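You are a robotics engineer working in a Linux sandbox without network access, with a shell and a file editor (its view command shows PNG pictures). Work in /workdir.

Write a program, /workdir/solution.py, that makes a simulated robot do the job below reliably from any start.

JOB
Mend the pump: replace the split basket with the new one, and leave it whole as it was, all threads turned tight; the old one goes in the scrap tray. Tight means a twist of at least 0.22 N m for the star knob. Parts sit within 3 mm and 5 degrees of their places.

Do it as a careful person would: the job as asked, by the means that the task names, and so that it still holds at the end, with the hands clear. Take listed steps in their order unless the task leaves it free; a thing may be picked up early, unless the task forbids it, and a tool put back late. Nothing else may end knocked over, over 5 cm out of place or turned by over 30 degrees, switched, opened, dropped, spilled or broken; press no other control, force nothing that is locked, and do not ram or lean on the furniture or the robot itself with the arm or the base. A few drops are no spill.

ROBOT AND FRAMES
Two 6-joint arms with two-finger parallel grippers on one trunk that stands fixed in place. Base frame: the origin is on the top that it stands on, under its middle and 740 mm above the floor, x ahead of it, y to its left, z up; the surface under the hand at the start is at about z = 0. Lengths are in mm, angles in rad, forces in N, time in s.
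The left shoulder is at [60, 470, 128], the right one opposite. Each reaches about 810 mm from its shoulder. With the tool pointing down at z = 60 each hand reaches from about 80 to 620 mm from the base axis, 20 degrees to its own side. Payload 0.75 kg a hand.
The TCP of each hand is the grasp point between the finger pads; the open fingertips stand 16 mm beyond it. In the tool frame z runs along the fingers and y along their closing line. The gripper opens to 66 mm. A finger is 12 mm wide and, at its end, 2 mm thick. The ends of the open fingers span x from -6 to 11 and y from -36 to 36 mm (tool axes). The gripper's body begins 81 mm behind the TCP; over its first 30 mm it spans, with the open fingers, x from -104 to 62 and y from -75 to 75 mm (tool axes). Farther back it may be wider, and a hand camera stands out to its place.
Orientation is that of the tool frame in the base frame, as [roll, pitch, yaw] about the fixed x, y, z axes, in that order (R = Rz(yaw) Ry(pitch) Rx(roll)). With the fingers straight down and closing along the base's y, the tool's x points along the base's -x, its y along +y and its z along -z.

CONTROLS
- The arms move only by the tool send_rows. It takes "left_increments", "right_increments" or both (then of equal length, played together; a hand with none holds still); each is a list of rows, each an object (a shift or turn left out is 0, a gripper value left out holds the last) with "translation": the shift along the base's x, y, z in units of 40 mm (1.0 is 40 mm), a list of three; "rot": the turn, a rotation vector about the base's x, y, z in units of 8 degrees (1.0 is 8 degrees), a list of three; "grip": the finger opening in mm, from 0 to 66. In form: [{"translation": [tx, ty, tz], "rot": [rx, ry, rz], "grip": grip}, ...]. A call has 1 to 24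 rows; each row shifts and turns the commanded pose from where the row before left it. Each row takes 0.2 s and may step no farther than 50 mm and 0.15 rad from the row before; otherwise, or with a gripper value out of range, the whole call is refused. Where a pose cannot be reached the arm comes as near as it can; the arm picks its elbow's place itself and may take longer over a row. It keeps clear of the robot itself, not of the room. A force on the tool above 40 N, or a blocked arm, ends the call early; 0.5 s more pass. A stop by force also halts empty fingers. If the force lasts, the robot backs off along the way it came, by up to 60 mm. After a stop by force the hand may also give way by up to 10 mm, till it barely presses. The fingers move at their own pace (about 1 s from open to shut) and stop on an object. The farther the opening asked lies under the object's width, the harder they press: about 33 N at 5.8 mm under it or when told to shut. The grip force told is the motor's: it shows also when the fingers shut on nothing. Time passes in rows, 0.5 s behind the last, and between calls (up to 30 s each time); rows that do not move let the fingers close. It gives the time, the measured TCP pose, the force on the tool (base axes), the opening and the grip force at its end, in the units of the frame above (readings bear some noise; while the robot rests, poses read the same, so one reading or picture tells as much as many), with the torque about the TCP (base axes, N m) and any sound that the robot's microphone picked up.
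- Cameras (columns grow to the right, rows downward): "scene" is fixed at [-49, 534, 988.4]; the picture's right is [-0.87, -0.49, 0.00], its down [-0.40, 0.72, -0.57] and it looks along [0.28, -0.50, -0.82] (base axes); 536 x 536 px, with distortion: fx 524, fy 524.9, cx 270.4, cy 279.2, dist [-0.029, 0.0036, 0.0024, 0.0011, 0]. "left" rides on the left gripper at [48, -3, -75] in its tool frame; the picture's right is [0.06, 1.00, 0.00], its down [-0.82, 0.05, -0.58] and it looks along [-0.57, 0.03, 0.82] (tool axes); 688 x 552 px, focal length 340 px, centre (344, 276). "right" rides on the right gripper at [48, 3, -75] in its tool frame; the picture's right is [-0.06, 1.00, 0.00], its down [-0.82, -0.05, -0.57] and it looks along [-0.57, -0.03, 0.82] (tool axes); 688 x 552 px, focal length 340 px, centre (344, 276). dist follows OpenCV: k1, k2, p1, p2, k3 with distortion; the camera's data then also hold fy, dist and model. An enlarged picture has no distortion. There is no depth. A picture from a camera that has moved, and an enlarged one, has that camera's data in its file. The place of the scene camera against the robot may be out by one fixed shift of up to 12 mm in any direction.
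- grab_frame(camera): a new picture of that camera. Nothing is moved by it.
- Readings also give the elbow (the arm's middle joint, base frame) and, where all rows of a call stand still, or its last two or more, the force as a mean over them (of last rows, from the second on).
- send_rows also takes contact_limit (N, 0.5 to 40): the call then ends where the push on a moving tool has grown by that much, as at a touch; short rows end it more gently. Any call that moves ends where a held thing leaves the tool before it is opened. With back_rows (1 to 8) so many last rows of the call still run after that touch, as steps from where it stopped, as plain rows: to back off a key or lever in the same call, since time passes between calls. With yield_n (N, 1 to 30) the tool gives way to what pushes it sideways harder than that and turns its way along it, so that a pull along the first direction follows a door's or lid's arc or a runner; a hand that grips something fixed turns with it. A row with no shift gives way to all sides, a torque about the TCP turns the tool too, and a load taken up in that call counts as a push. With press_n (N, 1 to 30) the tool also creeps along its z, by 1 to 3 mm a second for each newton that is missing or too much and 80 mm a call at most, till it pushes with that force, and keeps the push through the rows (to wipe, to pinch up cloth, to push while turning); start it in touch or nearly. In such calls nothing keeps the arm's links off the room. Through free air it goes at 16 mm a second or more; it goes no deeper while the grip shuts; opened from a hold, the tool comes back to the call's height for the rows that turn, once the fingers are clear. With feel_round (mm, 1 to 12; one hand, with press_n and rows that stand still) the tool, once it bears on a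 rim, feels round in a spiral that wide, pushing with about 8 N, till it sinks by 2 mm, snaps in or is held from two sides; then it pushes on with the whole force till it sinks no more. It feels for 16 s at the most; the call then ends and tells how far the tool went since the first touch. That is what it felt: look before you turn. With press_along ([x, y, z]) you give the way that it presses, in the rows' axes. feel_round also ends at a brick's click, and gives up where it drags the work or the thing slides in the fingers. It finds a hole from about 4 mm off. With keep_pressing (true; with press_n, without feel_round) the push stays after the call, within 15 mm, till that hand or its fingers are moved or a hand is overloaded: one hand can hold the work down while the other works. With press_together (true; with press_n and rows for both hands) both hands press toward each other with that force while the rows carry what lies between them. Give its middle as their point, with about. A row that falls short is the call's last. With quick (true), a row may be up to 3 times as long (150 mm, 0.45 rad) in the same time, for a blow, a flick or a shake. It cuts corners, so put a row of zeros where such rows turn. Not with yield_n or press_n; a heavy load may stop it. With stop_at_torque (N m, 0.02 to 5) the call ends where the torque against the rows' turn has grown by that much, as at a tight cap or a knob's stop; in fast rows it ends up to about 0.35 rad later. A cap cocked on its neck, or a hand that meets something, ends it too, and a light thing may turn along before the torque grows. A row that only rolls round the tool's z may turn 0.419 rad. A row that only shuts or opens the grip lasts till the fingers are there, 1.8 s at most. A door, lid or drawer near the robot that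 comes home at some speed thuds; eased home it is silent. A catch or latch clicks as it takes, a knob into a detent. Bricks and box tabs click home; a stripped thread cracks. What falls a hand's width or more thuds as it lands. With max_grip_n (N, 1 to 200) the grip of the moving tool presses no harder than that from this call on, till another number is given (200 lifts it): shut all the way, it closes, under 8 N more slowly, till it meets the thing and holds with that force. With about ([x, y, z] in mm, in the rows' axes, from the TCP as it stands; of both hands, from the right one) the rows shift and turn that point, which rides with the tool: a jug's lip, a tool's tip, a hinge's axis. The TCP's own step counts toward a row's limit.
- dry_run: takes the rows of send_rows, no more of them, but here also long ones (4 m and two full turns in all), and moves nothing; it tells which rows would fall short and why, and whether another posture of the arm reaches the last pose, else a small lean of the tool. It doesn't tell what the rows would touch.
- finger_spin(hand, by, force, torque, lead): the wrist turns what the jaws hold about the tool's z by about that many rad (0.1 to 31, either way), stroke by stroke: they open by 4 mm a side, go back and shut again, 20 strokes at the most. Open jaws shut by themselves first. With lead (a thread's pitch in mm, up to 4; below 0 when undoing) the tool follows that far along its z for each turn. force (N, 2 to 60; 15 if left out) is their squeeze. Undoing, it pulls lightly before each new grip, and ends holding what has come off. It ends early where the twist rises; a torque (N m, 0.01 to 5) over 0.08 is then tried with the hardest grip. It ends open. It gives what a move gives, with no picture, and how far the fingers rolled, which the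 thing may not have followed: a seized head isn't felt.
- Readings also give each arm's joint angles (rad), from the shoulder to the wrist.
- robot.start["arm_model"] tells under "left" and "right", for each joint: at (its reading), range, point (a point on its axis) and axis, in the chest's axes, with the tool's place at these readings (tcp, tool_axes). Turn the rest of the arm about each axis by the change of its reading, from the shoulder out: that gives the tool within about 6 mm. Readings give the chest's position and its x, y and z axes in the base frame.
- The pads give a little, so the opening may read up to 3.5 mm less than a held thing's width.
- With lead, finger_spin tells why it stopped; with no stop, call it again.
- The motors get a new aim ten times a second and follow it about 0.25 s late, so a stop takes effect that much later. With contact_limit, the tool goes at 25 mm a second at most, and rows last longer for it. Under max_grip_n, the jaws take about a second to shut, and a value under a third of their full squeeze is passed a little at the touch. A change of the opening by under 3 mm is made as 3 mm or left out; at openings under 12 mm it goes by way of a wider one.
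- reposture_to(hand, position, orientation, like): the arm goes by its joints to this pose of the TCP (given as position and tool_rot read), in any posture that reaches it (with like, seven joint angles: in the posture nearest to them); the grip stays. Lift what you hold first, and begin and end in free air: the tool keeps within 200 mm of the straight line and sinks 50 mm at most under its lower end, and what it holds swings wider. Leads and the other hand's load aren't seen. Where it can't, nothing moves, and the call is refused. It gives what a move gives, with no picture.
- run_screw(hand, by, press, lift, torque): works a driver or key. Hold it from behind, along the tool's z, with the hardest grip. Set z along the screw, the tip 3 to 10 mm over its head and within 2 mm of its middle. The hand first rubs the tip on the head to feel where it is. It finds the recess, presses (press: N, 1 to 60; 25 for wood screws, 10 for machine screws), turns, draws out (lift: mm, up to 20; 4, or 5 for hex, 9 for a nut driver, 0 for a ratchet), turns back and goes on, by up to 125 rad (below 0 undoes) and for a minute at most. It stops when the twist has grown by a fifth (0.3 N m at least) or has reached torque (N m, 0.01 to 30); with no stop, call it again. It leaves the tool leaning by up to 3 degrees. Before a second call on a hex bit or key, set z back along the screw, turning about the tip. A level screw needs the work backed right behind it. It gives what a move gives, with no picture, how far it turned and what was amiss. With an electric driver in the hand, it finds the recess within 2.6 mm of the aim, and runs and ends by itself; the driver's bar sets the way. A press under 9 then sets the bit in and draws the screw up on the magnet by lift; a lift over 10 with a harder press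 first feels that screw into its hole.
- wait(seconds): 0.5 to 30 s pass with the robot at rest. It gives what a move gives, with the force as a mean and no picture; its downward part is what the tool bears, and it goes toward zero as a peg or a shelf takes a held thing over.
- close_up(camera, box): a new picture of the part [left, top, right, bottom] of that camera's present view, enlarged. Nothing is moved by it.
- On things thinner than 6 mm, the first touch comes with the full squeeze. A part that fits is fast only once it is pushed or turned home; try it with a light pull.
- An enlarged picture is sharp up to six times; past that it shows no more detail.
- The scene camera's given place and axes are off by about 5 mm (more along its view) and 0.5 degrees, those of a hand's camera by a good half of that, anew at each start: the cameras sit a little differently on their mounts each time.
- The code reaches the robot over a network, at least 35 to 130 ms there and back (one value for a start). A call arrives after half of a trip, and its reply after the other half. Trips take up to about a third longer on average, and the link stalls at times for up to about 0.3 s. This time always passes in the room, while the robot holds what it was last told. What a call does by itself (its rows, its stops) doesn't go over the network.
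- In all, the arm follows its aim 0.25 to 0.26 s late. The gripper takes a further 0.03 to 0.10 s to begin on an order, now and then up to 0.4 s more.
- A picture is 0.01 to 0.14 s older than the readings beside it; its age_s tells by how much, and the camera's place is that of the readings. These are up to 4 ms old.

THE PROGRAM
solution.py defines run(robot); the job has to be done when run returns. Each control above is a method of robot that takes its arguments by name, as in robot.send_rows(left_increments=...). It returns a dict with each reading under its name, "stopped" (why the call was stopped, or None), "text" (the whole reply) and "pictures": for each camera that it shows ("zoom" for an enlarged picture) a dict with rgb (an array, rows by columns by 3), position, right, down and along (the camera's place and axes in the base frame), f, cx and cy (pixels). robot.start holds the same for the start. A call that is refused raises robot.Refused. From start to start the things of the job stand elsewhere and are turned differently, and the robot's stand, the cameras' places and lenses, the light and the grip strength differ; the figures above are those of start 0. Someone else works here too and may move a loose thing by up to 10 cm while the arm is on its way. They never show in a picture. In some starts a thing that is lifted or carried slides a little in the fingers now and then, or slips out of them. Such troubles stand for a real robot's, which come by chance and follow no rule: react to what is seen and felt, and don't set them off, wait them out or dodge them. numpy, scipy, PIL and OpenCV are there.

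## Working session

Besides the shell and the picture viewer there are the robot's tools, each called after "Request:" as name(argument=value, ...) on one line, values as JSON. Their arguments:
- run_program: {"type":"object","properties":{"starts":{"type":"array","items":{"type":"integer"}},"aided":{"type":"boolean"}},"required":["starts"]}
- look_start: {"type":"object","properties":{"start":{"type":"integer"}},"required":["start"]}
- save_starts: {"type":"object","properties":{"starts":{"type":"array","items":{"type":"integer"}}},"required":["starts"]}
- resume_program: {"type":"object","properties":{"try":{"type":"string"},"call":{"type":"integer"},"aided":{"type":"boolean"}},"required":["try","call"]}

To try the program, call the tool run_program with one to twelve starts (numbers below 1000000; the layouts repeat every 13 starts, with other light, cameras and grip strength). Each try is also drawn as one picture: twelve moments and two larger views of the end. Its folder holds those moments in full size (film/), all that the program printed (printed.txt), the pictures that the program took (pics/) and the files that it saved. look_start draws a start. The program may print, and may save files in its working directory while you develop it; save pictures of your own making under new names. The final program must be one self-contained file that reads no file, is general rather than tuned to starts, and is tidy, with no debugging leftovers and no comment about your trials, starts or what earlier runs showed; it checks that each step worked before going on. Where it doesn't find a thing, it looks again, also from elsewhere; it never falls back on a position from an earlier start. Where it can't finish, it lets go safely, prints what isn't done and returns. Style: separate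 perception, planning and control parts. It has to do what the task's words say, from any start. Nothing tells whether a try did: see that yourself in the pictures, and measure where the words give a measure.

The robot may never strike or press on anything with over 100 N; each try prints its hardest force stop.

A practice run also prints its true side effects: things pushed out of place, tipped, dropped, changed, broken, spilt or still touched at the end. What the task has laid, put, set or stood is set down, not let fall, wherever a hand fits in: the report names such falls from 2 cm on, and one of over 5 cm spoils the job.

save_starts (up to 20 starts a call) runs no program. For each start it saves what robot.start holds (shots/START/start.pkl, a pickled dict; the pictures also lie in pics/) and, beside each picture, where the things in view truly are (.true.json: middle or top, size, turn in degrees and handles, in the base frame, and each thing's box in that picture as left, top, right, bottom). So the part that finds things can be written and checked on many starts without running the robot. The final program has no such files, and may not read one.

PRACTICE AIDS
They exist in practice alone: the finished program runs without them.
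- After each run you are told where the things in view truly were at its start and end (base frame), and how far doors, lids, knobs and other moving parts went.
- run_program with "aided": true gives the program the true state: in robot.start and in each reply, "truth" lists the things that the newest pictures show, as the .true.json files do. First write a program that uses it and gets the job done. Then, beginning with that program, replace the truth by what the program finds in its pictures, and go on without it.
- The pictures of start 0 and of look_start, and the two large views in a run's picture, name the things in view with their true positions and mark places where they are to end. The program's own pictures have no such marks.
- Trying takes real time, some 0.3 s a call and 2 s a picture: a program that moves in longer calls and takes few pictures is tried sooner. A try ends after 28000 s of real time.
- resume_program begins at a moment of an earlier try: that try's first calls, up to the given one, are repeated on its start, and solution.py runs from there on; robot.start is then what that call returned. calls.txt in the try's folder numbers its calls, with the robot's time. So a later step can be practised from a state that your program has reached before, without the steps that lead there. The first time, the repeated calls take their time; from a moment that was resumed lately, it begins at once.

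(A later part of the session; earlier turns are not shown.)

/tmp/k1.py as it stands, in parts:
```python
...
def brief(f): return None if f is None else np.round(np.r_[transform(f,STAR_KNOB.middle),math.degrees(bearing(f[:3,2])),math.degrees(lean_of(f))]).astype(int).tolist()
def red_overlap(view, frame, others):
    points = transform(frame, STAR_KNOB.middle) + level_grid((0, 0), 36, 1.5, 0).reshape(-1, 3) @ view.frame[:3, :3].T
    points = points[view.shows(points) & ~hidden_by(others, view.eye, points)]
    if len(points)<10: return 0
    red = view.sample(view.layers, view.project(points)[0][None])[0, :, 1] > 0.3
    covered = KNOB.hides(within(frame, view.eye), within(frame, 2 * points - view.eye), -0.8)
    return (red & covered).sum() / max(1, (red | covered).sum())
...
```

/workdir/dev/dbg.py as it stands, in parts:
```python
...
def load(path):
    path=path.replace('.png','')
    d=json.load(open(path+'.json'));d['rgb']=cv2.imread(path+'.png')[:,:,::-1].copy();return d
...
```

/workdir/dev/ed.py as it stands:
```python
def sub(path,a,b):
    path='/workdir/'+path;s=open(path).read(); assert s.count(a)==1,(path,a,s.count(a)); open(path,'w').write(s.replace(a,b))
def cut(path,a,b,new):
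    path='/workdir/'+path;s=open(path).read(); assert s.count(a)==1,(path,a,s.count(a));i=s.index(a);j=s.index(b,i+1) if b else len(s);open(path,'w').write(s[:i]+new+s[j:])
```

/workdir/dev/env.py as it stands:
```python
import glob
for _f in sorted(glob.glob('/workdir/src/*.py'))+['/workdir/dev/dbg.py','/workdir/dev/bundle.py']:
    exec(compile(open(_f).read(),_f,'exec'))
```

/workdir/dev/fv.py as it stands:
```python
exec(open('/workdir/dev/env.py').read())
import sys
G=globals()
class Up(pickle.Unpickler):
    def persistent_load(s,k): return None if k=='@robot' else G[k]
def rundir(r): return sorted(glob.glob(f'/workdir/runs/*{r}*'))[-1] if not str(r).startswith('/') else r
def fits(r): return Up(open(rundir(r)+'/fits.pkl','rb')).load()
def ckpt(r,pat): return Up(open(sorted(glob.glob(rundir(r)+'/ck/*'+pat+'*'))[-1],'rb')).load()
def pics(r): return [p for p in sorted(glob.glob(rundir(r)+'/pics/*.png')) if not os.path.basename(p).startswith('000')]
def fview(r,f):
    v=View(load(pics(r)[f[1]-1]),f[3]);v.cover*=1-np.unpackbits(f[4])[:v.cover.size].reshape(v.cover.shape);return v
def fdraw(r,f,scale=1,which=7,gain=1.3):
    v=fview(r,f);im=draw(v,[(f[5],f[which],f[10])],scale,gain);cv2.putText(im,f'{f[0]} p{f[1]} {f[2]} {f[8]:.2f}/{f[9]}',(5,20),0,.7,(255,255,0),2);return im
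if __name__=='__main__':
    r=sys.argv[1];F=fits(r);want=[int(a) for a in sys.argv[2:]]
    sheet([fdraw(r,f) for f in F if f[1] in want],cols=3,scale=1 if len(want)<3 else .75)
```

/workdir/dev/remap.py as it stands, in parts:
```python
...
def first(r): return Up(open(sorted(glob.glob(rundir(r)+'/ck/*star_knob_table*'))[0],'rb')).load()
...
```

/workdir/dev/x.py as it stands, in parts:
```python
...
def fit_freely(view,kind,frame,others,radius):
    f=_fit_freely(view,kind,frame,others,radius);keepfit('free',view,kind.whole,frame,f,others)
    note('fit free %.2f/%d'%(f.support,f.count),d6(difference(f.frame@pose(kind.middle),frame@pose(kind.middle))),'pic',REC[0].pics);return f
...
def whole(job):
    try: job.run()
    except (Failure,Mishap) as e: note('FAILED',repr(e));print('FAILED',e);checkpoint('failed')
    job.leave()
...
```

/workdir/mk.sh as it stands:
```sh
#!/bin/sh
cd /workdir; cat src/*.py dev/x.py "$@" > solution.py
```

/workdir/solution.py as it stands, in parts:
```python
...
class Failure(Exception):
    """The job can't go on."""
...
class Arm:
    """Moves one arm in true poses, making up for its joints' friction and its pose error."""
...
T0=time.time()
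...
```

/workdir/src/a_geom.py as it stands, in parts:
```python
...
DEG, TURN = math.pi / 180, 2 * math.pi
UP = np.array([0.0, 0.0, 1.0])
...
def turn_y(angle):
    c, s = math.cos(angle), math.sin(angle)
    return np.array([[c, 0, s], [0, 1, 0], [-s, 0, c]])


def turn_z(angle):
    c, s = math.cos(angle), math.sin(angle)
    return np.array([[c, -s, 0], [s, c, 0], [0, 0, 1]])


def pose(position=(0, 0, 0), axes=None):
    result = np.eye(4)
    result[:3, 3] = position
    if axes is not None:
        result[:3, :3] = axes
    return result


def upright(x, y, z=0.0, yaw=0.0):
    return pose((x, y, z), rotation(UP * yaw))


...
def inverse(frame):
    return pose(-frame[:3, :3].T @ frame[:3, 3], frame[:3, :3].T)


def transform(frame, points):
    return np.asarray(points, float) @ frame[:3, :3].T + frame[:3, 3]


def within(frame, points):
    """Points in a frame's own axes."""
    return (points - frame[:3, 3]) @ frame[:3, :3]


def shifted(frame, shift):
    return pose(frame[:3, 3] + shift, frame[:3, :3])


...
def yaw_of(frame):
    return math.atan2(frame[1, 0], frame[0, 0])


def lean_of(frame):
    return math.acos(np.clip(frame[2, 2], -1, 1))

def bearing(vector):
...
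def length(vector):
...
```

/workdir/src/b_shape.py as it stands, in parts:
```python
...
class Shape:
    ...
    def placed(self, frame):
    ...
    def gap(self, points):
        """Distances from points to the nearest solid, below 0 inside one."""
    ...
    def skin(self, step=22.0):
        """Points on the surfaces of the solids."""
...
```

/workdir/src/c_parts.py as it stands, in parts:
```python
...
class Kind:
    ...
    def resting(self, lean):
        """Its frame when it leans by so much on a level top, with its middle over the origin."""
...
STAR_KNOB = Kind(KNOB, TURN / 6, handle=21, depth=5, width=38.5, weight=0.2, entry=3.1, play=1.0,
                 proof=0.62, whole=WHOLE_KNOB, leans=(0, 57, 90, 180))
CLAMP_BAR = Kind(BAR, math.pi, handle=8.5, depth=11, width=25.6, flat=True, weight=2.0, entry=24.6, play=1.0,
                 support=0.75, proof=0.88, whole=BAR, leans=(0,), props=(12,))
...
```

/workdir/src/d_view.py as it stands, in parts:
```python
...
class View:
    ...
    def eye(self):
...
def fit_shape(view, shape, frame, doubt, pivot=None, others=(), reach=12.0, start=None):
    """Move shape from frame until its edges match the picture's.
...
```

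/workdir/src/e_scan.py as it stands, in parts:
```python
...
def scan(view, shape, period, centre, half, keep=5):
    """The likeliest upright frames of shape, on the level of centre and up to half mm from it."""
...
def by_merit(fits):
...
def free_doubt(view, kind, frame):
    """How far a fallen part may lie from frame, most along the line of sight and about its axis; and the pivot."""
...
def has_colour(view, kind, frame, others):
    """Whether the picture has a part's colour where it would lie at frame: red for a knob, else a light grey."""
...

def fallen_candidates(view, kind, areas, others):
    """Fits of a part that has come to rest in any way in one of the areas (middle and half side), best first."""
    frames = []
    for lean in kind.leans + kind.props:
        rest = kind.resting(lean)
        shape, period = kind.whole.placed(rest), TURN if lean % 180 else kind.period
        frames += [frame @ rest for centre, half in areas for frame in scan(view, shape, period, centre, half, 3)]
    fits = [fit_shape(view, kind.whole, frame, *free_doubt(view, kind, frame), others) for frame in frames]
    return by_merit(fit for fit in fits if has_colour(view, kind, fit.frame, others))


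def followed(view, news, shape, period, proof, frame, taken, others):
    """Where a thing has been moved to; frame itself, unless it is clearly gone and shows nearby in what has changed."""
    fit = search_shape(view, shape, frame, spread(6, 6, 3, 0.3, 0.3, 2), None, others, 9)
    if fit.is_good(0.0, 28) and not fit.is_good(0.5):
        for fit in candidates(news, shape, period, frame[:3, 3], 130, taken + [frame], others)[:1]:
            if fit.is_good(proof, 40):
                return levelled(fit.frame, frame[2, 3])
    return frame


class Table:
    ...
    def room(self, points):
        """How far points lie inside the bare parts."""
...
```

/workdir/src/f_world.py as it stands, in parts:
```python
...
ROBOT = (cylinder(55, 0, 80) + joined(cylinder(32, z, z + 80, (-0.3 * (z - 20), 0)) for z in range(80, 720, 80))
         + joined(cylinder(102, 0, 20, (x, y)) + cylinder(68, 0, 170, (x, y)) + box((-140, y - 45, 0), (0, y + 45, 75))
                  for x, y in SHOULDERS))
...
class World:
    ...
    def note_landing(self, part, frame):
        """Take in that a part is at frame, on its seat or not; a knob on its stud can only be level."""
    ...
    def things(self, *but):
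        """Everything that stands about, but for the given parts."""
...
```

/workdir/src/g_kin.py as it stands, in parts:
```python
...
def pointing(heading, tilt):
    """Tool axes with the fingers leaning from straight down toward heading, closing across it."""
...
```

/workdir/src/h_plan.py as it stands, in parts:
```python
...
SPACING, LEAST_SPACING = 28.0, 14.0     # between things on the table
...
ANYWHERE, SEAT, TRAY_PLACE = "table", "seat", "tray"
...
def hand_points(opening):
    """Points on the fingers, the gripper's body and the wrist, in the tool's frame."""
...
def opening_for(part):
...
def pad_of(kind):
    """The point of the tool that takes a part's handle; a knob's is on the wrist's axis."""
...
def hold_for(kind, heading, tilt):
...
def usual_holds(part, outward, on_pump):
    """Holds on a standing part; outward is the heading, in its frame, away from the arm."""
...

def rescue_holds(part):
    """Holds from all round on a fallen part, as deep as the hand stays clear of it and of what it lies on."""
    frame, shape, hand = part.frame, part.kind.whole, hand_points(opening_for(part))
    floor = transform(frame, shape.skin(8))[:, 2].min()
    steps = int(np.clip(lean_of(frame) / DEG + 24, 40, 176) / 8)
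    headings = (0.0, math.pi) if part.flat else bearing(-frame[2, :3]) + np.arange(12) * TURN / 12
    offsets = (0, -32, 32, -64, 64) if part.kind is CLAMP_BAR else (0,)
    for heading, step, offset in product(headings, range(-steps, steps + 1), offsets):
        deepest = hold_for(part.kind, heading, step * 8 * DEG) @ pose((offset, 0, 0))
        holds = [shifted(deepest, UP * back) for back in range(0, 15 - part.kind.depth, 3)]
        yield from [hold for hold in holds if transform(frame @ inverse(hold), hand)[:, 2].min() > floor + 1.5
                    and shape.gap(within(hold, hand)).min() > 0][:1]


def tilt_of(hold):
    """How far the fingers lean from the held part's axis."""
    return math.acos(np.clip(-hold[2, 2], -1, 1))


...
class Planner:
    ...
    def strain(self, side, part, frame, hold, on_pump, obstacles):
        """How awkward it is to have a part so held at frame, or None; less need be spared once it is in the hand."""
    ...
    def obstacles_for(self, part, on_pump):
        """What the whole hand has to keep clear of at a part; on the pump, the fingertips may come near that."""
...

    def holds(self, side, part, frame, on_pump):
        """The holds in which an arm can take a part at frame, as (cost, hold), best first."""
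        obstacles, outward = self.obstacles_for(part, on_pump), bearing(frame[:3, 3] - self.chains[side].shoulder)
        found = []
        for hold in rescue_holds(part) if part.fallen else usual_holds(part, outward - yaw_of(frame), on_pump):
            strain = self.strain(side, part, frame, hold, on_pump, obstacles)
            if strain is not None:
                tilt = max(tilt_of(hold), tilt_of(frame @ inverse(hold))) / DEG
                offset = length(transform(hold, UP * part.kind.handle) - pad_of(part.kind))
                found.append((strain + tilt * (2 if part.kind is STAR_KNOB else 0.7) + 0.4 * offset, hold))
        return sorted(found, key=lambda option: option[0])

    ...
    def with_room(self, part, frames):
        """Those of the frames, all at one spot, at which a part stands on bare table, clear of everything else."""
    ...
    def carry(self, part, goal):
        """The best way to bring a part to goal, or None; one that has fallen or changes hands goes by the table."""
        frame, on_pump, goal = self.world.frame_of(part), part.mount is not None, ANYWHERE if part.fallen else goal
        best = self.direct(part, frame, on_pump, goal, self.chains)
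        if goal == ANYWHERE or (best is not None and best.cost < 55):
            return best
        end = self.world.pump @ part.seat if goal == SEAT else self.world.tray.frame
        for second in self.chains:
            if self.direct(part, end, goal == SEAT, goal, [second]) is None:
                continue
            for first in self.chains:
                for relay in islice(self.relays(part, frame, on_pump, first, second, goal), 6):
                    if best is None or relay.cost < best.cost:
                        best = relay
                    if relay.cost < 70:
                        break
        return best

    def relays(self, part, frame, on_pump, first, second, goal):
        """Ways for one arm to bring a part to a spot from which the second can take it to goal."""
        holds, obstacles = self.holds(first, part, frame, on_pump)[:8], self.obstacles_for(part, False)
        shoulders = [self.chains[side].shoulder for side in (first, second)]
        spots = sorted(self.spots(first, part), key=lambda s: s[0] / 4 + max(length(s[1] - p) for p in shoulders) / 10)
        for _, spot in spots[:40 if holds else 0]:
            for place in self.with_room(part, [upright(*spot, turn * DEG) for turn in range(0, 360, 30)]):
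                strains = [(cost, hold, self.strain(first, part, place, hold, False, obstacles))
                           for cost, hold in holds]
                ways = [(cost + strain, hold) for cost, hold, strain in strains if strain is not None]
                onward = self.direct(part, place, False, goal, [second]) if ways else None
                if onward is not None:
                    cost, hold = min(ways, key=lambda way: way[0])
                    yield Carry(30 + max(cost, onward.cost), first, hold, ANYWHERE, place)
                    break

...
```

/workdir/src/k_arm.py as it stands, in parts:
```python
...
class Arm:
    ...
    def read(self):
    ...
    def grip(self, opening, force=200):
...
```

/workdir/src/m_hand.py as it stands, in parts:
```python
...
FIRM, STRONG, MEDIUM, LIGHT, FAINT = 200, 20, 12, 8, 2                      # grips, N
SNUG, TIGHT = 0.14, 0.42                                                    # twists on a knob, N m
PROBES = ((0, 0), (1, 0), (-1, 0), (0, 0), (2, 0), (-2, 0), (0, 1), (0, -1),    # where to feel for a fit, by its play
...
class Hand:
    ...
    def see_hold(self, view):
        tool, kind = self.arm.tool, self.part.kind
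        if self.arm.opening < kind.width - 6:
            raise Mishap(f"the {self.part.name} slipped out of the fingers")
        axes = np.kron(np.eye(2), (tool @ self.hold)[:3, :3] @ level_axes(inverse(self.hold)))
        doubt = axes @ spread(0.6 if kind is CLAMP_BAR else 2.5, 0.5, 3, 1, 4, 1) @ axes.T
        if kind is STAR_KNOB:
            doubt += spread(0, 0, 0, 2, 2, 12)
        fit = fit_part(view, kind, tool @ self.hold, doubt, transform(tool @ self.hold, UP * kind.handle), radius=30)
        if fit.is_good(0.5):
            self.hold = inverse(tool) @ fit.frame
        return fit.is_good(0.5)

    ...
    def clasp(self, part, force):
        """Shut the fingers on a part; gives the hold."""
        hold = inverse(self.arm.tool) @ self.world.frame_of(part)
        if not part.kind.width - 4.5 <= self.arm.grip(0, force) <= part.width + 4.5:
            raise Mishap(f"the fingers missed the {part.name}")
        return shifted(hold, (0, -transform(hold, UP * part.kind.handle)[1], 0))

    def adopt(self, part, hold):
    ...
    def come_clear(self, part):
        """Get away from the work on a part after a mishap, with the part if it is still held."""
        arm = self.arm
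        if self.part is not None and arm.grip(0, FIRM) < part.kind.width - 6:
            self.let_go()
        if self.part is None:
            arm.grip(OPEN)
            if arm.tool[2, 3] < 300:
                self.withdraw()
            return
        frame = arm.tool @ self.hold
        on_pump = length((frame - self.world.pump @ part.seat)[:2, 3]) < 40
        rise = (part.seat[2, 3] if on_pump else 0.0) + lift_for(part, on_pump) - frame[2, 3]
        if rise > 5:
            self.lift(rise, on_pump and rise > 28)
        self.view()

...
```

```bash
cd /workdir && cat > /tmp/k2.py <<'E'
exec(open('/tmp/k1.py').read().split("for d in sorted")[0])
d='037_start163';f=[f for f in fits(d) if f[2]=='free' and f[0]==198][0];v=fview(d,f);others=f[10]
c=np.array([173,-140.3,0]);kind=STAR_KNOB
for lean in kind.leans:
    rest=kind.resting(lean);shape,period=kind.whole.placed(rest),TURN if lean%180 else kind.period
    for fr in scan(v,shape,period,c,100,3):
        fr=fr@rest;a=fit_shape(v,kind.whole,fr,*free_doubt(v,kind,fr),others);b=fit_freely(v,kind,a.frame,others,9)
        print(lean,brief(fr),'%.2f/%d'%(a.support,a.count),brief(a.frame),'-> %.2f/%d %.2f'%(b.support,b.count,red_overlap(v,b.frame,others)),brief(b.frame))
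print()
for yaw in range(0,360,30):
    fr=upright(176,-148,0,yaw*DEG)@kind.resting(90);b=fit_freely(v,kind,fr,others,9)
    print(yaw,'-> %.2f/%d %.2f'%(b.support,b.count,red_overlap(v,b.frame,others)),brief(b.frame))
E
python3 /tmp/k2.py
```

```text
0 [173, -149, 13, 0, 0] 0.38/151 [174, -150, 13, 140, 3] -> 0.50/152 0.68 [177, -152, -2, 141, 4]
0 [177, -156, 13, 0, 0] 0.51/153 [178, -152, -2, 146, 4] -> 0.58/150 0.78 [181, -142, -25, 105, 4]
0 [180, -146, 13, 0, 0] 0.45/153 [180, -143, -3, -156, 1] -> 0.58/154 0.78 [181, -141, -27, -174, 1]
57 [175, -144, 16, -86, 57] 0.60/152 [173, -143, 14, -79, 53] -> 0.66/151 0.78 [173, -143, 13, -75, 53]
57 [180, -151, 16, 163, 57] 0.58/150 [180, -152, 25, 170, 57] -> 0.61/150 0.74 [179, -152, 27, 170, 57]
57 [173, -149, 16, 51, 57] 0.49/160 [172, -149, 16, 44, 56] -> 0.50/159 0.82 [174, -149, 12, 37, 50]
90 [175, -145, 19, -81, 90] 0.49/162 [172, -147, 24, -84, 81] -> 0.55/162 0.82 [174, -147, 21, -81, 81]
90 [172, -151, 18, 54, 90] 0.38/149 [170, -151, 24, 51, 95] -> 0.42/151 0.82 [172, -149, 16, 47, 98]
90 [179, -155, 18, -108, 90] 0.44/146 [179, -155, 20, -111, 94] -> 0.48/157 0.59 [179, -153, 18, -111, 89]
180 [178, -145, 14, 0, 180] 0.55/131 [181, -142, 6, 111, 176] -> 0.58/130 0.70 [182, -141, 3, 125, 175]
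180 [178, -152, 14, 20, 180] 0.45/134 [178, -151, 15, -107, 178] -> 0.45/137 0.68 [178, -151, 12, -125, 178]
180 [185, -142, 14, 40, 180] 0.46/128 [182, -142, 8, 109, 173] -> 0.48/129 0.70 [181, -143, 9, 117, 173]

0 -> 0.44/147 0.60 [176, -144, 23, -6, 97]
30 -> 0.41/147 0.81 [174, -149, 14, 30, 88]
60 -> 0.39/150 0.71 [175, -156, 24, 59, 88]
90 -> 0.46/156 0.60 [177, -158, 14, 91, 94]
120 -> 0.35/151 0.53 [178, -160, 14, 113, 92]
150 -> 0.76/136 0.92 [177, -152, 30, 158, 97]
180 -> 0.74/146 0.91 [177, -150, 23, 164, 82]
210 -> 0.39/160 0.53 [184, -142, 22, -146, 91]
240 -> 0.49/161 0.59 [183, -141, 12, -124, 91]
270 -> 0.53/159 0.82 [174, -147, 21, -83, 82]
300 -> 0.39/150 0.79 [175, -145, 16, -63, 87]
330 -> 0.54/141 0.57 [177, -145, 33, -17, 93]
```

```bash
cd /workdir && cat > /tmp/mc.py <<'E'
exec(open('/workdir/dev/fv.py').read().split("if __name__")[0])
import time
what=sys.argv[1];N=int(sys.argv[2]);rng=np.random.default_rng(5)
res={}
t0=time.time()
for d in sorted(glob.glob('/workdir/runs/034_*')):
    pat={'knob':'*star_knob_table*','basket':'*new_basket_seat*','bar':'*clamp_bar_table*','lid':'*strainer_lid_table*'}[what]
    n,J=Up(open(sorted(glob.glob(d+'/ck/'+pat))[0],'rb')).load();W,P=J.world,J.planner;P.spacing=LEAST_SPACING
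    part={'knob':W.knobs[0],'basket':W.new,'bar':W.bar,'lid':W.lid}[what];kind=part.kind
    a=(W.pump@part.seat)[:3,3]*(1,1,0);b=(part.frame if what=='basket' else part.berth)[:3,3]
    k=0
    while k<N:
        p=a+(b-a)*rng.random()+np.r_[rng.normal(0,90,2),0];lean=rng.choice({'knob':(57,57,90,180,0),'basket':(82,),'bar':(0,),'lid':(0,)}[what])
        fr=upright(*p,rng.random()*TURN)@kind.resting(lean)@upright(0,0,0,rng.random()*TURN)
        part.frame=part.mount=None
        if (W.things(part)+ROBOT).gap(transform(fr,kind.whole.skin(8))).min()<1 or W.table.room(p[None])[0]<0: continue
        k+=1;W.note_landing(part,fr);part.cramped=True
        c=P.carry(part,ANYWHERE);ok='carry' if c else 'none'
        if c is None and hasattr(P,'shift') and P.shift(part) is not None: ok='shift'
        res.setdefault(int(lean),[]).append(ok)
        if ok=='none' and len(sys.argv)>3: print(d[-3:],p[:2].round(),lean,round(bearing(fr[:3,2])/DEG),'pump',W.pump[:2,3].round(),'gap',round(W.things(part).gap(transform(fr,kind.whole.skin(8))).min()))
print(what,{l:{k:v.count(k) for k in set(v)} for l,v in res.items()},'%.0fs'%(time.time()-t0))
E
(timeout 560 python3 /tmp/mc.py knob 10 > /tmp/mc_k.txt 2>&1 &) ; timeout 560 python3 /tmp/mc.py basket 6 v; sleep 20; cat /tmp/mc_k.txt
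```

```text
142 [374.  80.] 82 164 pump [177. 134.] gap 20
143 [ 288. -335.] 82 116 pump [262.  -6.] gap 23
145 [ 290. -325.] 82 152 pump [394. -84.] gap 16
145 [ 218. -333.] 82 86 pump [394. -84.] gap 2
145 [ 307. -356.] 82 141 pump [394. -84.] gap 44
146 [182. 118.] 82 -114 pump [205. -35.] gap 11
146 [362.  -9.] 82 110 pump [205. -35.] gap 18
146 [ 382. -150.] 82 175 pump [205. -35.] gap 8
147 [184.  95.] 82 -56 pump [227. -49.] gap 1
148 [ 340. -333.] 82 172 pump [185. -27.] gap 45
148 [ 337. -260.] 82 124 pump [185. -27.] gap 4
151 [ 124. -156.] 82 -17 pump [255.   3.] gap 4
151 [110. -43.] 82 -156 pump [255.   3.] gap 7
basket {82: {'carry': 59, 'none': 13}} 250s
knob {180: {'carry': 22, 'none': 9}, 57: {'carry': 36, 'none': 6}, 0: {'carry': 22, 'none': 3}, 90: {'carry': 10, 'none': 12}} 234s
```

```bash
cd /workdir && python3 - <<'E'
import pickle,glob
for d in sorted(glob.glob('runs/03[2347]_*'))[::2]:
    try: L=pickle.load(open(d+'/log.pkl','rb'))
    except Exception: continue
    w=[]
    for n,name,k,r in L:
        for s in('left','right'):
            rows=k.get(s+'_increments')
            if rows and len(rows)==1 and rows[0].get('grip')==0: w.append(r[s+'_gripper_width'])
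    print(d[5:],sorted(x for x in w if x<12))
E
cat src/a_geom.py | sed -n 1,113p | grep -n "^def \|^[A-Z]"
```

```text
032_start116 [0.0, 0.0, 0.0, 0.0, 0.0, 0.0]
032_start118 [0.0, 0.0, 0.0, 0.0, 0.0, 0.0, 0.0, 0.0]
032_start120 [0.0, 0.0, 0.0, 0.0, 0.0, 0.0, 0.0, 0.0, 0.0, 0.0, 7.9, 7.9]
032_start122 [0.0, 0.0]
032_start124 [0.0, 0.0, 0.0, 0.0, 0.0, 0.0, 0.0, 0.0, 0.0, 0.0, 0.0, 0.0, 0.0, 0.0, 0.0, 8.0, 8.0]
032_start126 [0.0, 0.0, 0.0, 0.0]
033_start129 [0.0, 0.0, 0.0, 0.0, 0.0, 0.0, 0.0, 0.0, 0.0, 0.0, 0.0, 0.0, 8.1, 8.1, 8.1, 8.1]
033_start131 [0.0, 0.0, 0.0, 0.0, 0.0, 0.0, 0.0, 0.0, 7.9]
033_start133 [0.0, 0.0]
033_start135 [0.0, 0.0, 0.0, 0.0, 0.0, 0.0, 0.0, 0.0, 0.0, 0.0, 8.0]
033_start137 [0.0, 0.0, 0.0, 0.0, 0.0, 0.0, 0.0, 0.0, 0.0, 0.0]
033_start139 [0.0, 0.0, 0.0, 0.0, 0.0, 0.0, 0.0, 0.0, 0.0, 0.0, 0.0, 0.0, 0.0, 0.0, 0.0, 0.0, 0.0, 0.0, 7.9, 7.9, 7.9, 7.9, 7.9]
034_start141 [7.9, 7.9, 7.9]
034_start143 [7.8, 7.8]
034_start145 [7.9, 7.9, 7.9]
034_start147 [8.1, 8.1]
034_start149 [8.1, 8.1]
034_start151 [7.8, 7.8]
037_start145 []
037_start162 [7.9, 7.9]
3:Perception fits edge models of the parts to the cameras' pictures and learns on the way how far
24:DEG, TURN = math.pi / 180, 2 * math.pi
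25:UP = np.array([0.0, 0.0, 1.0])
28:def rotation(vector):
32:def rotation_vector(matrix):
36:def turn_y(angle):
41:def turn_z(angle):
46:def pose(position=(0, 0, 0), axes=None):
54:def upright(x, y, z=0.0, yaw=0.0):
58:def levelled(frame, z):
63:def inverse(frame):
67:def transform(frame, points):
71:def within(frame, points):
76:def shifted(frame, shift):
80:def nudge(change, pivot):
86:def difference(goal, frame):
91:def yaw_of(frame):
95:def lean_of(frame):
99:def bearing(vector):
103:def wrap(angle, period=TURN):
107:def length(vector):
111:def spread(*deviations):
```

```bash
cd /workdir && cat > /tmp/e2.py <<'E'
exec(open('/workdir/dev/ed.py').read())
P='src/h_plan.py'
cut(P,'def rescue_holds(part):','def tilt_of(hold):','''def lowest(kind, frame):
    return transform(frame, kind.whole.skin(8))[:, 2].min()


def drawn_back(part, frame, holds):
    """Holds on a fallen part, each as deep as the hand stays clear of the part and of what it lies on."""
    hand, floor = hand_points(opening_for(part)), lowest(part.kind, frame)
    for deepest in holds:
        depths = [shifted(deepest, UP * back) for back in range(0, 15 - part.kind.depth, 3)]
        yield from [hold for hold in depths if transform(frame @ inverse(hold), hand)[:, 2].min() > floor + 1.5
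                    and part.kind.whole.gap(within(hold, hand)).min() > 0][:1]


def rescue_holds(part, frame):
    """Holds from all round on the handle of a fallen part."""
    steps = int(np.clip(lean_of(frame) / DEG + 24, 40, 176) / 8)
    headings = (0.0, math.pi) if part.flat else bearing(-frame[2, :3]) + np.arange(12) * TURN / 12
    offsets = (0, -32, 32, -64, 64) if part.kind is CLAMP_BAR else (0,)
    return drawn_back(part, frame, [hold_for(part.kind, heading, step * 8 * DEG) @ pose((offset, 0, 0))
                                    for heading, step, offset in product(headings, range(-steps, steps + 1), offsets)])


def pinches(part, frame):
    """Holds that serve only to shift a fallen part: any way across a knob, or on the rim of a lying basket."""
    tools = []
    if part.kind is STAR_KNOB:
        turns = [pointing(heading * DEG, tilt * DEG) for heading in range(0, 360, 15) for tilt in range(0, 49, 8)]
        tools = [pose(transform(frame, part.kind.middle) - axes @ pad_of(part.kind), axes) for axes in turns]
    elif part.rolls:
        top = bearing(frame[2, :3])
        for turn, roll in product(range(-24, 25, 8), (0, math.pi)):
            out = turn_z(top + turn * DEG)
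            tools.append(frame @ pose(out @ (61, 0, 98), out @ np.array([[0, 0, -1], [-1, 0, 0], [0, 1, 0]]) @ turn_z(roll)))
    return drawn_back(part, frame, [inverse(tool) @ frame for tool in tools])


''')
cut(P,'    def holds(self, side, part, frame, on_pump):','            strain = self.strain(side, part, frame, hold, on_pump, obstacles)','''    def holds(self, side, part, frame, on_pump, on_fallen=rescue_holds):
        """The holds in which an arm can take a part at frame, as (cost, hold), best first."""
        obstacles, outward = self.obstacles_for(part, on_pump), bearing(frame[:3, 3] - self.chains[side].shoulder)
        found = []
        for hold in on_fallen(part, frame) if part.fallen else usual_holds(part, outward - yaw_of(frame), on_pump):
''')
sub(P,'''        if goal == ANYWHERE or (best is not None and best.cost < 55):
''','''        if best is None and part.fallen:
            return next((way for side in self.chains for way in self.relays(part, frame, False, side, side, goal)), None)
        if goal == ANYWHERE or (best is not None and best.cost < 55):
''')
sub(P,'''        holds, obstacles = self.holds(first, part, frame, on_pump)[:8], self.obstacles_for(part, False)
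''','''        holds, obstacles = self.holds(first, part, frame, on_pump, pinches)[:8], self.obstacles_for(part, False)
        foot = transform(frame, part.kind.middle) * (1, 1, 0) + UP * lowest(part.kind, frame)
        attitude = shifted(frame, -foot) if part.fallen else np.eye(4)
''')
sub(P,'''            for place in self.with_room(part, [upright(*spot, turn * DEG) for turn in range(0, 360, 30)]):
                strains =''','''            for place in self.with_room(part, [upright(*spot, turn * DEG) for turn in range(0, 360, 30)]):
                place = place @ attitude
                strains =''')
H='src/m_hand.py'
sub(H,'''SNUG, TIGHT =''','''EMPTY = 0.8                                                                 # shut fingers that read less hold nothing
SNUG, TIGHT =''')
sub(H,'        if self.arm.opening < kind.width - 6:\n','        if self.arm.opening < EMPTY:\n')
sub(H,'''        if not part.kind.width - 4.5 <= self.arm.grip(0, force) <= part.width + 4.5:
''','''        if not (EMPTY if part.fallen else part.kind.width - 4.5) <= self.arm.grip(0, force) <= part.width + 4.5:
''')
sub(H,'arm.grip(0, FIRM) < part.kind.width - 6:','arm.grip(0, FIRM) < EMPTY:')
S='src/e_scan.py'
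cut(S,'def fallen_candidates(view, kind, areas, others):','def followed(','''def fallen_candidates(view, kind, areas, others):
    """Fits of a part that has come to rest in any way in one of the areas (middle and half side), best first."""
    def fitted(frames):
        fits = [fit_shape(view, kind.whole, frame, *free_doubt(view, kind, frame), others) for frame in frames]
        return by_merit(fit for fit in fits if has_colour(view, kind, fit.frame, others))

    frames = []
    for lean in kind.leans + kind.props:
        rest = kind.resting(lean)
        shape, period = kind.whole.placed(rest), TURN if lean % 180 else kind.period
        frames += [frame @ rest for centre, half in areas for frame in scan(view, shape, period, centre, half, 3)]
    fits = fitted(frames)
    if fits and kind is STAR_KNOB:      # its outline tells a scan where it lies, but hardly which way
        middle = transform(fits[0].frame, kind.middle)
        turns = [turn_z(heading * DEG) @ turn_y(lean * DEG) for heading in range(0, 360, 24) for lean in (57, 90)]
        fits = by_merit(fits + fitted(pose(middle - axes @ kind.middle, axes) for axes in turns)[:2])
    return fits


''')
E
python3 /tmp/e2.py && awk 'length>120{print FILENAME": "FNR}' src/*.py; grep -n "clasp\|hold\[" src/*.py | cut -c1-170
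```

```text
src/h_plan.py: 87
src/h_plan.py: 305
src/h_plan.py:93:    return math.acos(np.clip(-hold[2, 2], -1, 1))
src/h_plan.py:98:    body, behind = hand_points(kind.width), upright(0, 0, 0, -bearing(-hold[2, :3]))
src/h_plan.py:230:        outward = bearing(position - self.chains[side].shoulder) - bearing(-hold[0, :3])
src/m_hand.py:154:    def clasp(self, part, force):
src/m_hand.py:183:            self.adopt(part, self.clasp(part, FIRM))
src/m_hand.py:263:            arm.settle(self.over(frame, kind.entry + 3), 0.7 * kind.play, self.hold[:3, 3])
src/m_hand.py:338:        start, hold = arm.tool, hand.clasp(knob, FAINT)
```

```bash
cd /workdir && cat > /tmp/e3.py <<'E'
exec(open('/workdir/dev/ed.py').read())
P='src/h_plan.py'
cut(P,'        top = bearing(frame[2, :3])','    return drawn_back(part, frame, [inverse(tool)','''        for turn, roll in product(range(-24, 25, 8), (-90, 90)):
            rim = frame @ upright(0, 0, 98, bearing(frame[2, :3]) + turn * DEG)
            tools.append(rim @ pose((61, 0, 0), turn_y(-90 * DEG) @ turn_z(roll * DEG)))
''')
sub(P,'''            return next((way for side in self.chains for way in self.relays(part, frame, False, side, side, goal)), None)
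''','''            ways = (way for side in self.chains for way in self.relays(part, frame, False, side, side, goal))
            return next(ways, None)
''')
sub(P,'''        shoulders = [self.chains[side].shoulder for side in (first, second)]
        spots = sorted(self.spots(first, part), key=lambda s: s[0] / 4 + max(length(s[1] - p) for p in shoulders) / 10)
''','''        shoulders = np.array([self.chains[side].shoulder for side in (first, second)])
        spots = sorted(self.spots(first, part), key=lambda s: s[0] / 4 + max(400, *map(length, s[1] - shoulders)) / 10)
''')
H='src/m_hand.py'
sub(H,'''        return shifted(hold, (0, -transform(hold, UP * part.kind.handle)[1], 0))
''','''        return hold if part.fallen else shifted(hold, (0, -transform(hold, UP * part.kind.handle)[1], 0))
''')
E
python3 /tmp/e3.py && awk 'length>120{print FILENAME": "FNR}' src/*.py; sed -i "s/c=P.carry(part,ANYWHERE);ok='carry' if c else 'none'/t1=time.time();c=P.carry(part,ANYWHERE);ok='none' if c is None else 'carry' if c.relay is None else 'shift';ok=='carry' or print(ok,lean,'%.0fs'%(time.time()-t1),c and (round(c.cost),c.relay[:2,3].round(),round(tilt_of(fr@inverse(c.hold))\/DEG)),flush=True)/" /tmp/mc.py; (timeout 570 python3 /tmp/mc.py knob 10 v > /tmp/mc_k.txt 2>&1 &) ; timeout 560 python3 /tmp/mc.py basket 6 v; sleep 15; cat /tmp/mc_k.txt
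```

```text
shift 82 6s (209, array([ 80., 143.]), 25)
shift 82 10s (145, array([ 407., -556.]), 18)
shift 82 3s (138, array([ 233., -287.]), 18)
none 82 1s None
145 [ 218. -333.] 82 86 pump [394. -84.] gap 2
shift 82 4s (132, array([ 229., -359.]), 8)
shift 82 5s (145, array([426., 577.]), 11)
none 82 1s None
146 [362.  -9.] 82 110 pump [205. -35.] gap 18
shift 82 6s (126, array([395., -89.]), 11)
none 82 1s None
147 [184.  95.] 82 -56 pump [227. -49.] gap 1
shift 82 2s (124, array([ 422., -349.]), 8)
shift 82 2s (118, array([ 394., -392.]), 25)
none 82 1s None
151 [ 124. -156.] 82 -17 pump [255.   3.] gap 4
shift 82 3s (142, array([ 337., -295.]), 18)
basket {82: {'shift': 9, 'none': 4, 'carry': 59}} 290s
shift 180 4s (413, array([300., 460.]), 48)
none 180 1s None
141 [160. 327.] 180 114 pump [302.  99.] gap 7
shift 90 3s (296, array([287., 459.]), 48)
shift 57 4s (200, array([209., 264.]), 40)
none 0 2s None
142 [276. 169.] 0 0 pump [176. 134.] gap 21
shift 90 5s (187, array([210., 251.]), 40)
shift 90 4s (286, array([241., 313.]), 0)
shift 90 5s (332, array([233., 283.]), 48)
shift 180 6s (487, array([340., 440.]), 48)
none 57 2s None
144 [67. 51.] 57 -146 pump [180.  99.] gap 24
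shift 0 3s (264, array([ 120., -180.]), 48)
shift 57 2s (311, array([ 117., -169.]), 48)
none 0 2s None
146 [106. -79.] 0 0 pump [205. -34.] gap 2
shift 180 3s (460, array([220., 160.]), 48)
shift 180 78s (612, array([  20., -160.]), 48)
none 90 1s None
146 [306.  -6.] 90 161 pump [205. -34.] gap 17
none 90 2s None
146 [89. -5.] 90 126 pump [205. -34.] gap 36
none 180 2s None
147 [312. -23.] 180 -140 pump [227. -48.] gap 3
shift 90 2s (177, array([197., 147.]), 40)
shift 57 1s (296, array([210., 165.]), 48)
shift 180 6s (348, array([ 400., -380.]), 48)
none 90 2s None
149 [173.   5.] 90 -107 pump [267. -28.] gap 14
none 90 1s None
```

```bash
cd /workdir && tail -8 /tmp/mc_k.txt; cat dev/rec1.py; cat dv.sh; cp /tmp/mc.py dev/mc.py
```

```text
none 180 2s None
147 [312. -23.] 180 -140 pump [227. -48.] gap 3
shift 90 2s (177, array([197., 147.]), 40)
shift 57 1s (296, array([210., 165.]), 48)
shift 180 6s (348, array([ 400., -380.]), 48)
none 90 2s None
149 [173.   5.] 90 -107 pump [267. -28.] gap 14
none 90 1s None
RNG=np.random.default_rng()
def topple(job,part):
    note('===== TOPPLE',part.name);checkpoint('topple')
    way=job.plan(part,ANYWHERE);job.scout.find(part,way.side);way=job.plan(part,ANYWHERE)
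    hand=job.scout.engage(way.side);hand.take(part,way.hold);arm=hand.arm;ob=job.world.things()+NO_GO
    for _ in range(100):
        a=RNG.uniform(0,TURN);goal=nudge(np.r_[0,0,RNG.uniform(0,20),np.array([math.cos(a),math.sin(a),0])*RNG.uniform(36,46)*DEG],arm.tool[:3,3])@arm.tool
        pts=transform(goal,hand.points())
        if arm.chain.ease(goal)>.2 and ob.gap(pts).min()>12 and pts[:,2].min()>8 and job.world.table.clearance(pts).min()>0: break
    arm.glide(goal);note('DROP',part.name,brief(arm.tool@hand.hold));arm.grip(66);arm.grip(0)
    try:
        job.empty_hand(part);job.scout.track(part)
    except Mishap as e:
        job.empty_hand(part);job.scout.track(part)
    checkpoint('toppled')
    if not job.has_arrived(part,ANYWHERE): job.bring(part,ANYWHERE)
    note('===== RECOVERED',part.name,brief(part.frame),tinfo(part.name))
def main(R):
    job=fresh(R);job.prepare();w=job.world
    for part in (w.new,w.knobs[0]):
        try:
            if part.mount is not None: job.bring(part,ANYWHERE)
            for _ in range(2): topple(job,part)
        except (Failure,Mishap) as e:
            note('FAILED',repr(e));print('FAILED',part.name,e);checkpoint('failed')
            with suppress(Failure,Mishap): job.empty_hand(part)
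    for h in job.hands.values(): h.rest()
#!/bin/sh
for r in "$@"; do echo "## $r"; grep -E "=====|!!|FAILED|DROP|INSPECT|believed|Traceback|Error" /workdir/runs/$r/notes.txt | awk '/DROP/{d=1} /=====/{d=0} d&&/INSPECT/{print;getline;print;next} d&&!/believed/' | grep -v "hover the held\|carry the held\|held thing left" | sed -e 's/  */ /g' -e 's/ row.* at / at /' -e 's/believed/b/' | cut -c1-${W:-150} | uniq | head -${N:-40}; done
```

```bash
cd /workdir && sed 's/^def main(R):/FORCE=[False]\n_direct=Planner.direct\ndef direct(s,part,frame,*a):\n    return None if FORCE[0] and part.fallen and frame is part.frame else _direct(s,part,frame,*a)\nPlanner.direct=direct\ntrace(Hand,"set_down",before=lambda s,f:FORCE.__setitem__(0,False))\ndef main(R):/; s/    checkpoint(.toppled.)/    checkpoint("toppled");FORCE[0]=part.fallen/; s/note(.===== TOPPLE.,part.name)/FORCE[0]=False;note("===== TOPPLE",part.name)/; s/range(2): topple/range(3): topple/' dev/rec1.py > dev/rec2.py && cat >> dev/rec2.py <<'E'
_view=Arm.view
def view(s):
    if time.time()-T0>2400: raise Failure('dev: out of real time')
    return _view(s)
Arm.view=view
E
sed -i 's/RNG.uniform(36,46)/RNG.uniform(*((36,46) if part.kind is STRAINER_BASKET else (40,65)))/; s/np.r_\[0,0,RNG.uniform(0,20)/np.r_[0,0,RNG.uniform(0,20 if part.kind is STRAINER_BASKET else 70)/' dev/rec2.py; tail -22 dev/rec2.py | head -8; ./mk.sh dev/rec2.py; python3 -c "import ast;ast.parse(open('solution.py').read())"
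```

```text
    note('===== RECOVERED',part.name,brief(part.frame),tinfo(part.name))
FORCE=[False]
_direct=Planner.direct
def direct(s,part,frame,*a):
    return None if FORCE[0] and part.fallen and frame is part.frame else _direct(s,part,frame,*a)
Planner.direct=direct
trace(Hand,"set_down",before=lambda s,f:FORCE.__setitem__(0,False))
def main(R):
```

Request:
run_program(starts=[165,167,169,172], aided=true)

```text
start 165: the program ran to its end; ended at 910 s after 338 calls; force stops 0; side effects: none; picture: runs/038_start165/film.png
truly, at the start (base frame, mm): pool pump middle [186.0, 13.0, 117.0], turned -88.0 degrees; new basket middle [383.0, -212.0, 64.0], turned -4.0 degrees; strainer lid middle [184.0, 86.0, 184.0], turned -88.0 degrees; clamp bar middle [184.0, 86.0, 216.0], turned 2.0 degrees; star knob middle [100.0, 83.0, 237.0], turned -88.0 degrees; star knob middle [268.0, 88.0, 237.0], turned -88.0 degrees; split basket middle [184.0, 86.0, 117.0], turned -88.0 degrees; scrap tray top [400.0, 285.0, 4.0], turned -90.0 degrees; scrap tray middle [400.0, 285.0, 18.0], turned -90.0 degrees
truly, at the end (base frame, mm): 
While bringing the new basket to the table: the new basket is not where it was.
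FAILED star knob the star knob is nowhere to be seen
real 1131 steps left 10

start 167: the program ran to its end; ended at 1752 s after 245 calls; force stops 0; side effects: none; picture: runs/038_start167/film.png
truly, at the start (base frame, mm): pool pump middle [250.0, 153.0, 117.0], turned 135.0 degrees; new basket middle [-44.0, 135.0, 64.0], turned -27.0 degrees; strainer lid middle [302.0, 102.0, 184.0], turned 135.0 degrees; clamp bar middle [302.0, 102.0, 216.0], turned -135.0 degrees; star knob middle [361.0, 161.0, 237.0], turned 135.0 degrees; star knob middle [243.0, 42.0, 237.0], turned 135.0 degrees; split basket middle [302.0, 102.0, 117.0], turned 135.0 degrees
truly, at the end (base frame, mm): pool pump middle [250.0, 153.0, 117.0], turned 135.0 degrees; new basket middle [-260.0, 383.0, 46.0], turned -115.0 degrees; strainer lid middle [302.0, 102.0, 184.0], turned 135.0 degrees; clamp bar middle [302.0, 102.0, 216.0], turned -135.0 degrees; star knob middle [361.0, 161.0, 237.0], turned 135.0 degrees; star knob middle [243.0, 42.0, 237.0], turned 135.0 degrees; split basket middle [302.0, 102.0, 117.0], turned 135.0 degrees
While bringing the new basket to the table: the new basket is not where it was.
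While bringing the new basket to the table: the new basket is not where it was.
FAILED new basket dev: out of real time
FAILED star knob dev: out of real time
real 2430 steps left 10

start 169: the program ran to its end; ended at 1819 s after 367 calls; force stops 0; side effects: pump basket on the floor; picture: runs/038_start169/film.png
truly, at the start (base frame, mm): pool pump middle [240.0, -79.0, 117.0], turned -102.0 degrees; new basket middle [305.0, -381.0, 64.0], turned -6.0 degrees; strainer lid middle [255.0, -8.0, 184.0], turned -102.0 degrees; clamp bar middle [255.0, -8.0, 216.0], turned -12.0 degrees; star knob middle [173.0, 10.0, 237.0], turned -102.0 degrees; star knob middle [337.0, -25.0, 237.0], turned -102.0 degrees; split basket middle [255.0, -8.0, 117.0], turned -102.0 degrees; scrap tray top [300.0, 235.0, 4.0], turned -90.0 degrees; garden sliding door middle [467.0, 813.0, 394.0], slid to 1250.0 (shut 0.0, open 1250.0); scrap tray middle [300.0, 235.0, 18.0], turned -90.0 degrees; leaflet middle [529.0, 191.0, 133.0], turned -92.0 degrees
truly, at the end (base frame, mm): pool pump middle [240.0, -79.0, 117.0], turned -102.0 degrees; strainer lid middle [255.0, -8.0, 184.0], turned -102.0 degrees; clamp bar middle [255.0, -8.0, 216.0], turned -12.0 degrees; star knob middle [173.0, 10.0, 237.0], turned -102.0 degrees; star knob middle [337.0, -25.0, 237.0], turned -102.0 degrees; split basket middle [255.0, -8.0, 117.0], turned -102.0 degrees; scrap tray top [300.0, 235.0, 4.0], turned -90.0 degrees; garden sliding door middle [467.0, 813.0, 394.0], slid to 1250.0 (shut 0.0, open 1250.0); scrap tray middle [300.0, 235.0, 18.0], turned -90.0 degrees; leaflet middle [529.0, 191.0, 133.0], turned -92.0 degrees
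truly, parts that move: garden sliding door slides from 0 (shut) to 1250 (open) mm: 1250 at the start, 1250 to 1250 on the way, 1250 at the end
While bringing the new basket to the table: the fingers missed the new basket.
While bringing the new basket to the table: the fingers missed the new basket.
While bringing the new basket to the table: the fingers missed the new basket.
While bringing the new basket to the table: the fingers missed the new basket.
FAILED new basket dev: out of real time
FAILED star knob dev: out of real time
real 2438 steps left 10

start 172: the program ran to its end; ended at 1421 s after 493 calls; force stops 0; side effects: none; picture: runs/038_start172/film.png
truly, at the start (base frame, mm): pool pump middle [199.0, -110.0, 117.0], turned -98.0 degrees; new basket middle [459.0, -138.0, 64.0], turned 78.0 degrees; strainer lid middle [209.0, -38.0, 184.0], turned -98.0 degrees; clamp bar middle [209.0, -38.0, 216.0], turned -8.0 degrees; star knob middle [126.0, -27.0, 237.0], turned -98.0 degrees; star knob middle [292.0, -49.0, 237.0], turned -98.0 degrees; split basket middle [209.0, -38.0, 117.0], turned -98.0 degrees; scrap tray top [431.0, 130.0, 4.0], turned 73.0 degrees; leaflet middle [644.0, 360.0, 133.0], turned -91.0 degrees
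truly, at the end (base frame, mm): pool pump middle [199.0, -110.0, 117.0], turned -98.0 degrees; new basket middle [426.0, -65.0, 64.0], turned -102.0 degrees; strainer lid middle [209.0, -38.0, 184.0], turned -98.0 degrees; clamp bar middle [209.0, -38.0, 216.0], turned -7.0 degrees; star knob middle [126.0, -27.0, 237.0], turned -98.0 degrees; star knob middle [277.0, -170.0, 16.0], turned 132.0 degrees; split basket middle [209.0, -38.0, 117.0], turned -98.0 degrees; scrap tray top [431.0, 130.0, 4.0], turned 73.0 degrees; leaflet middle [644.0, 360.0, 133.0], turned -91.0 degrees
FAILED star knob no hand can bring the star knob to the table
real 1748 steps left 10
```

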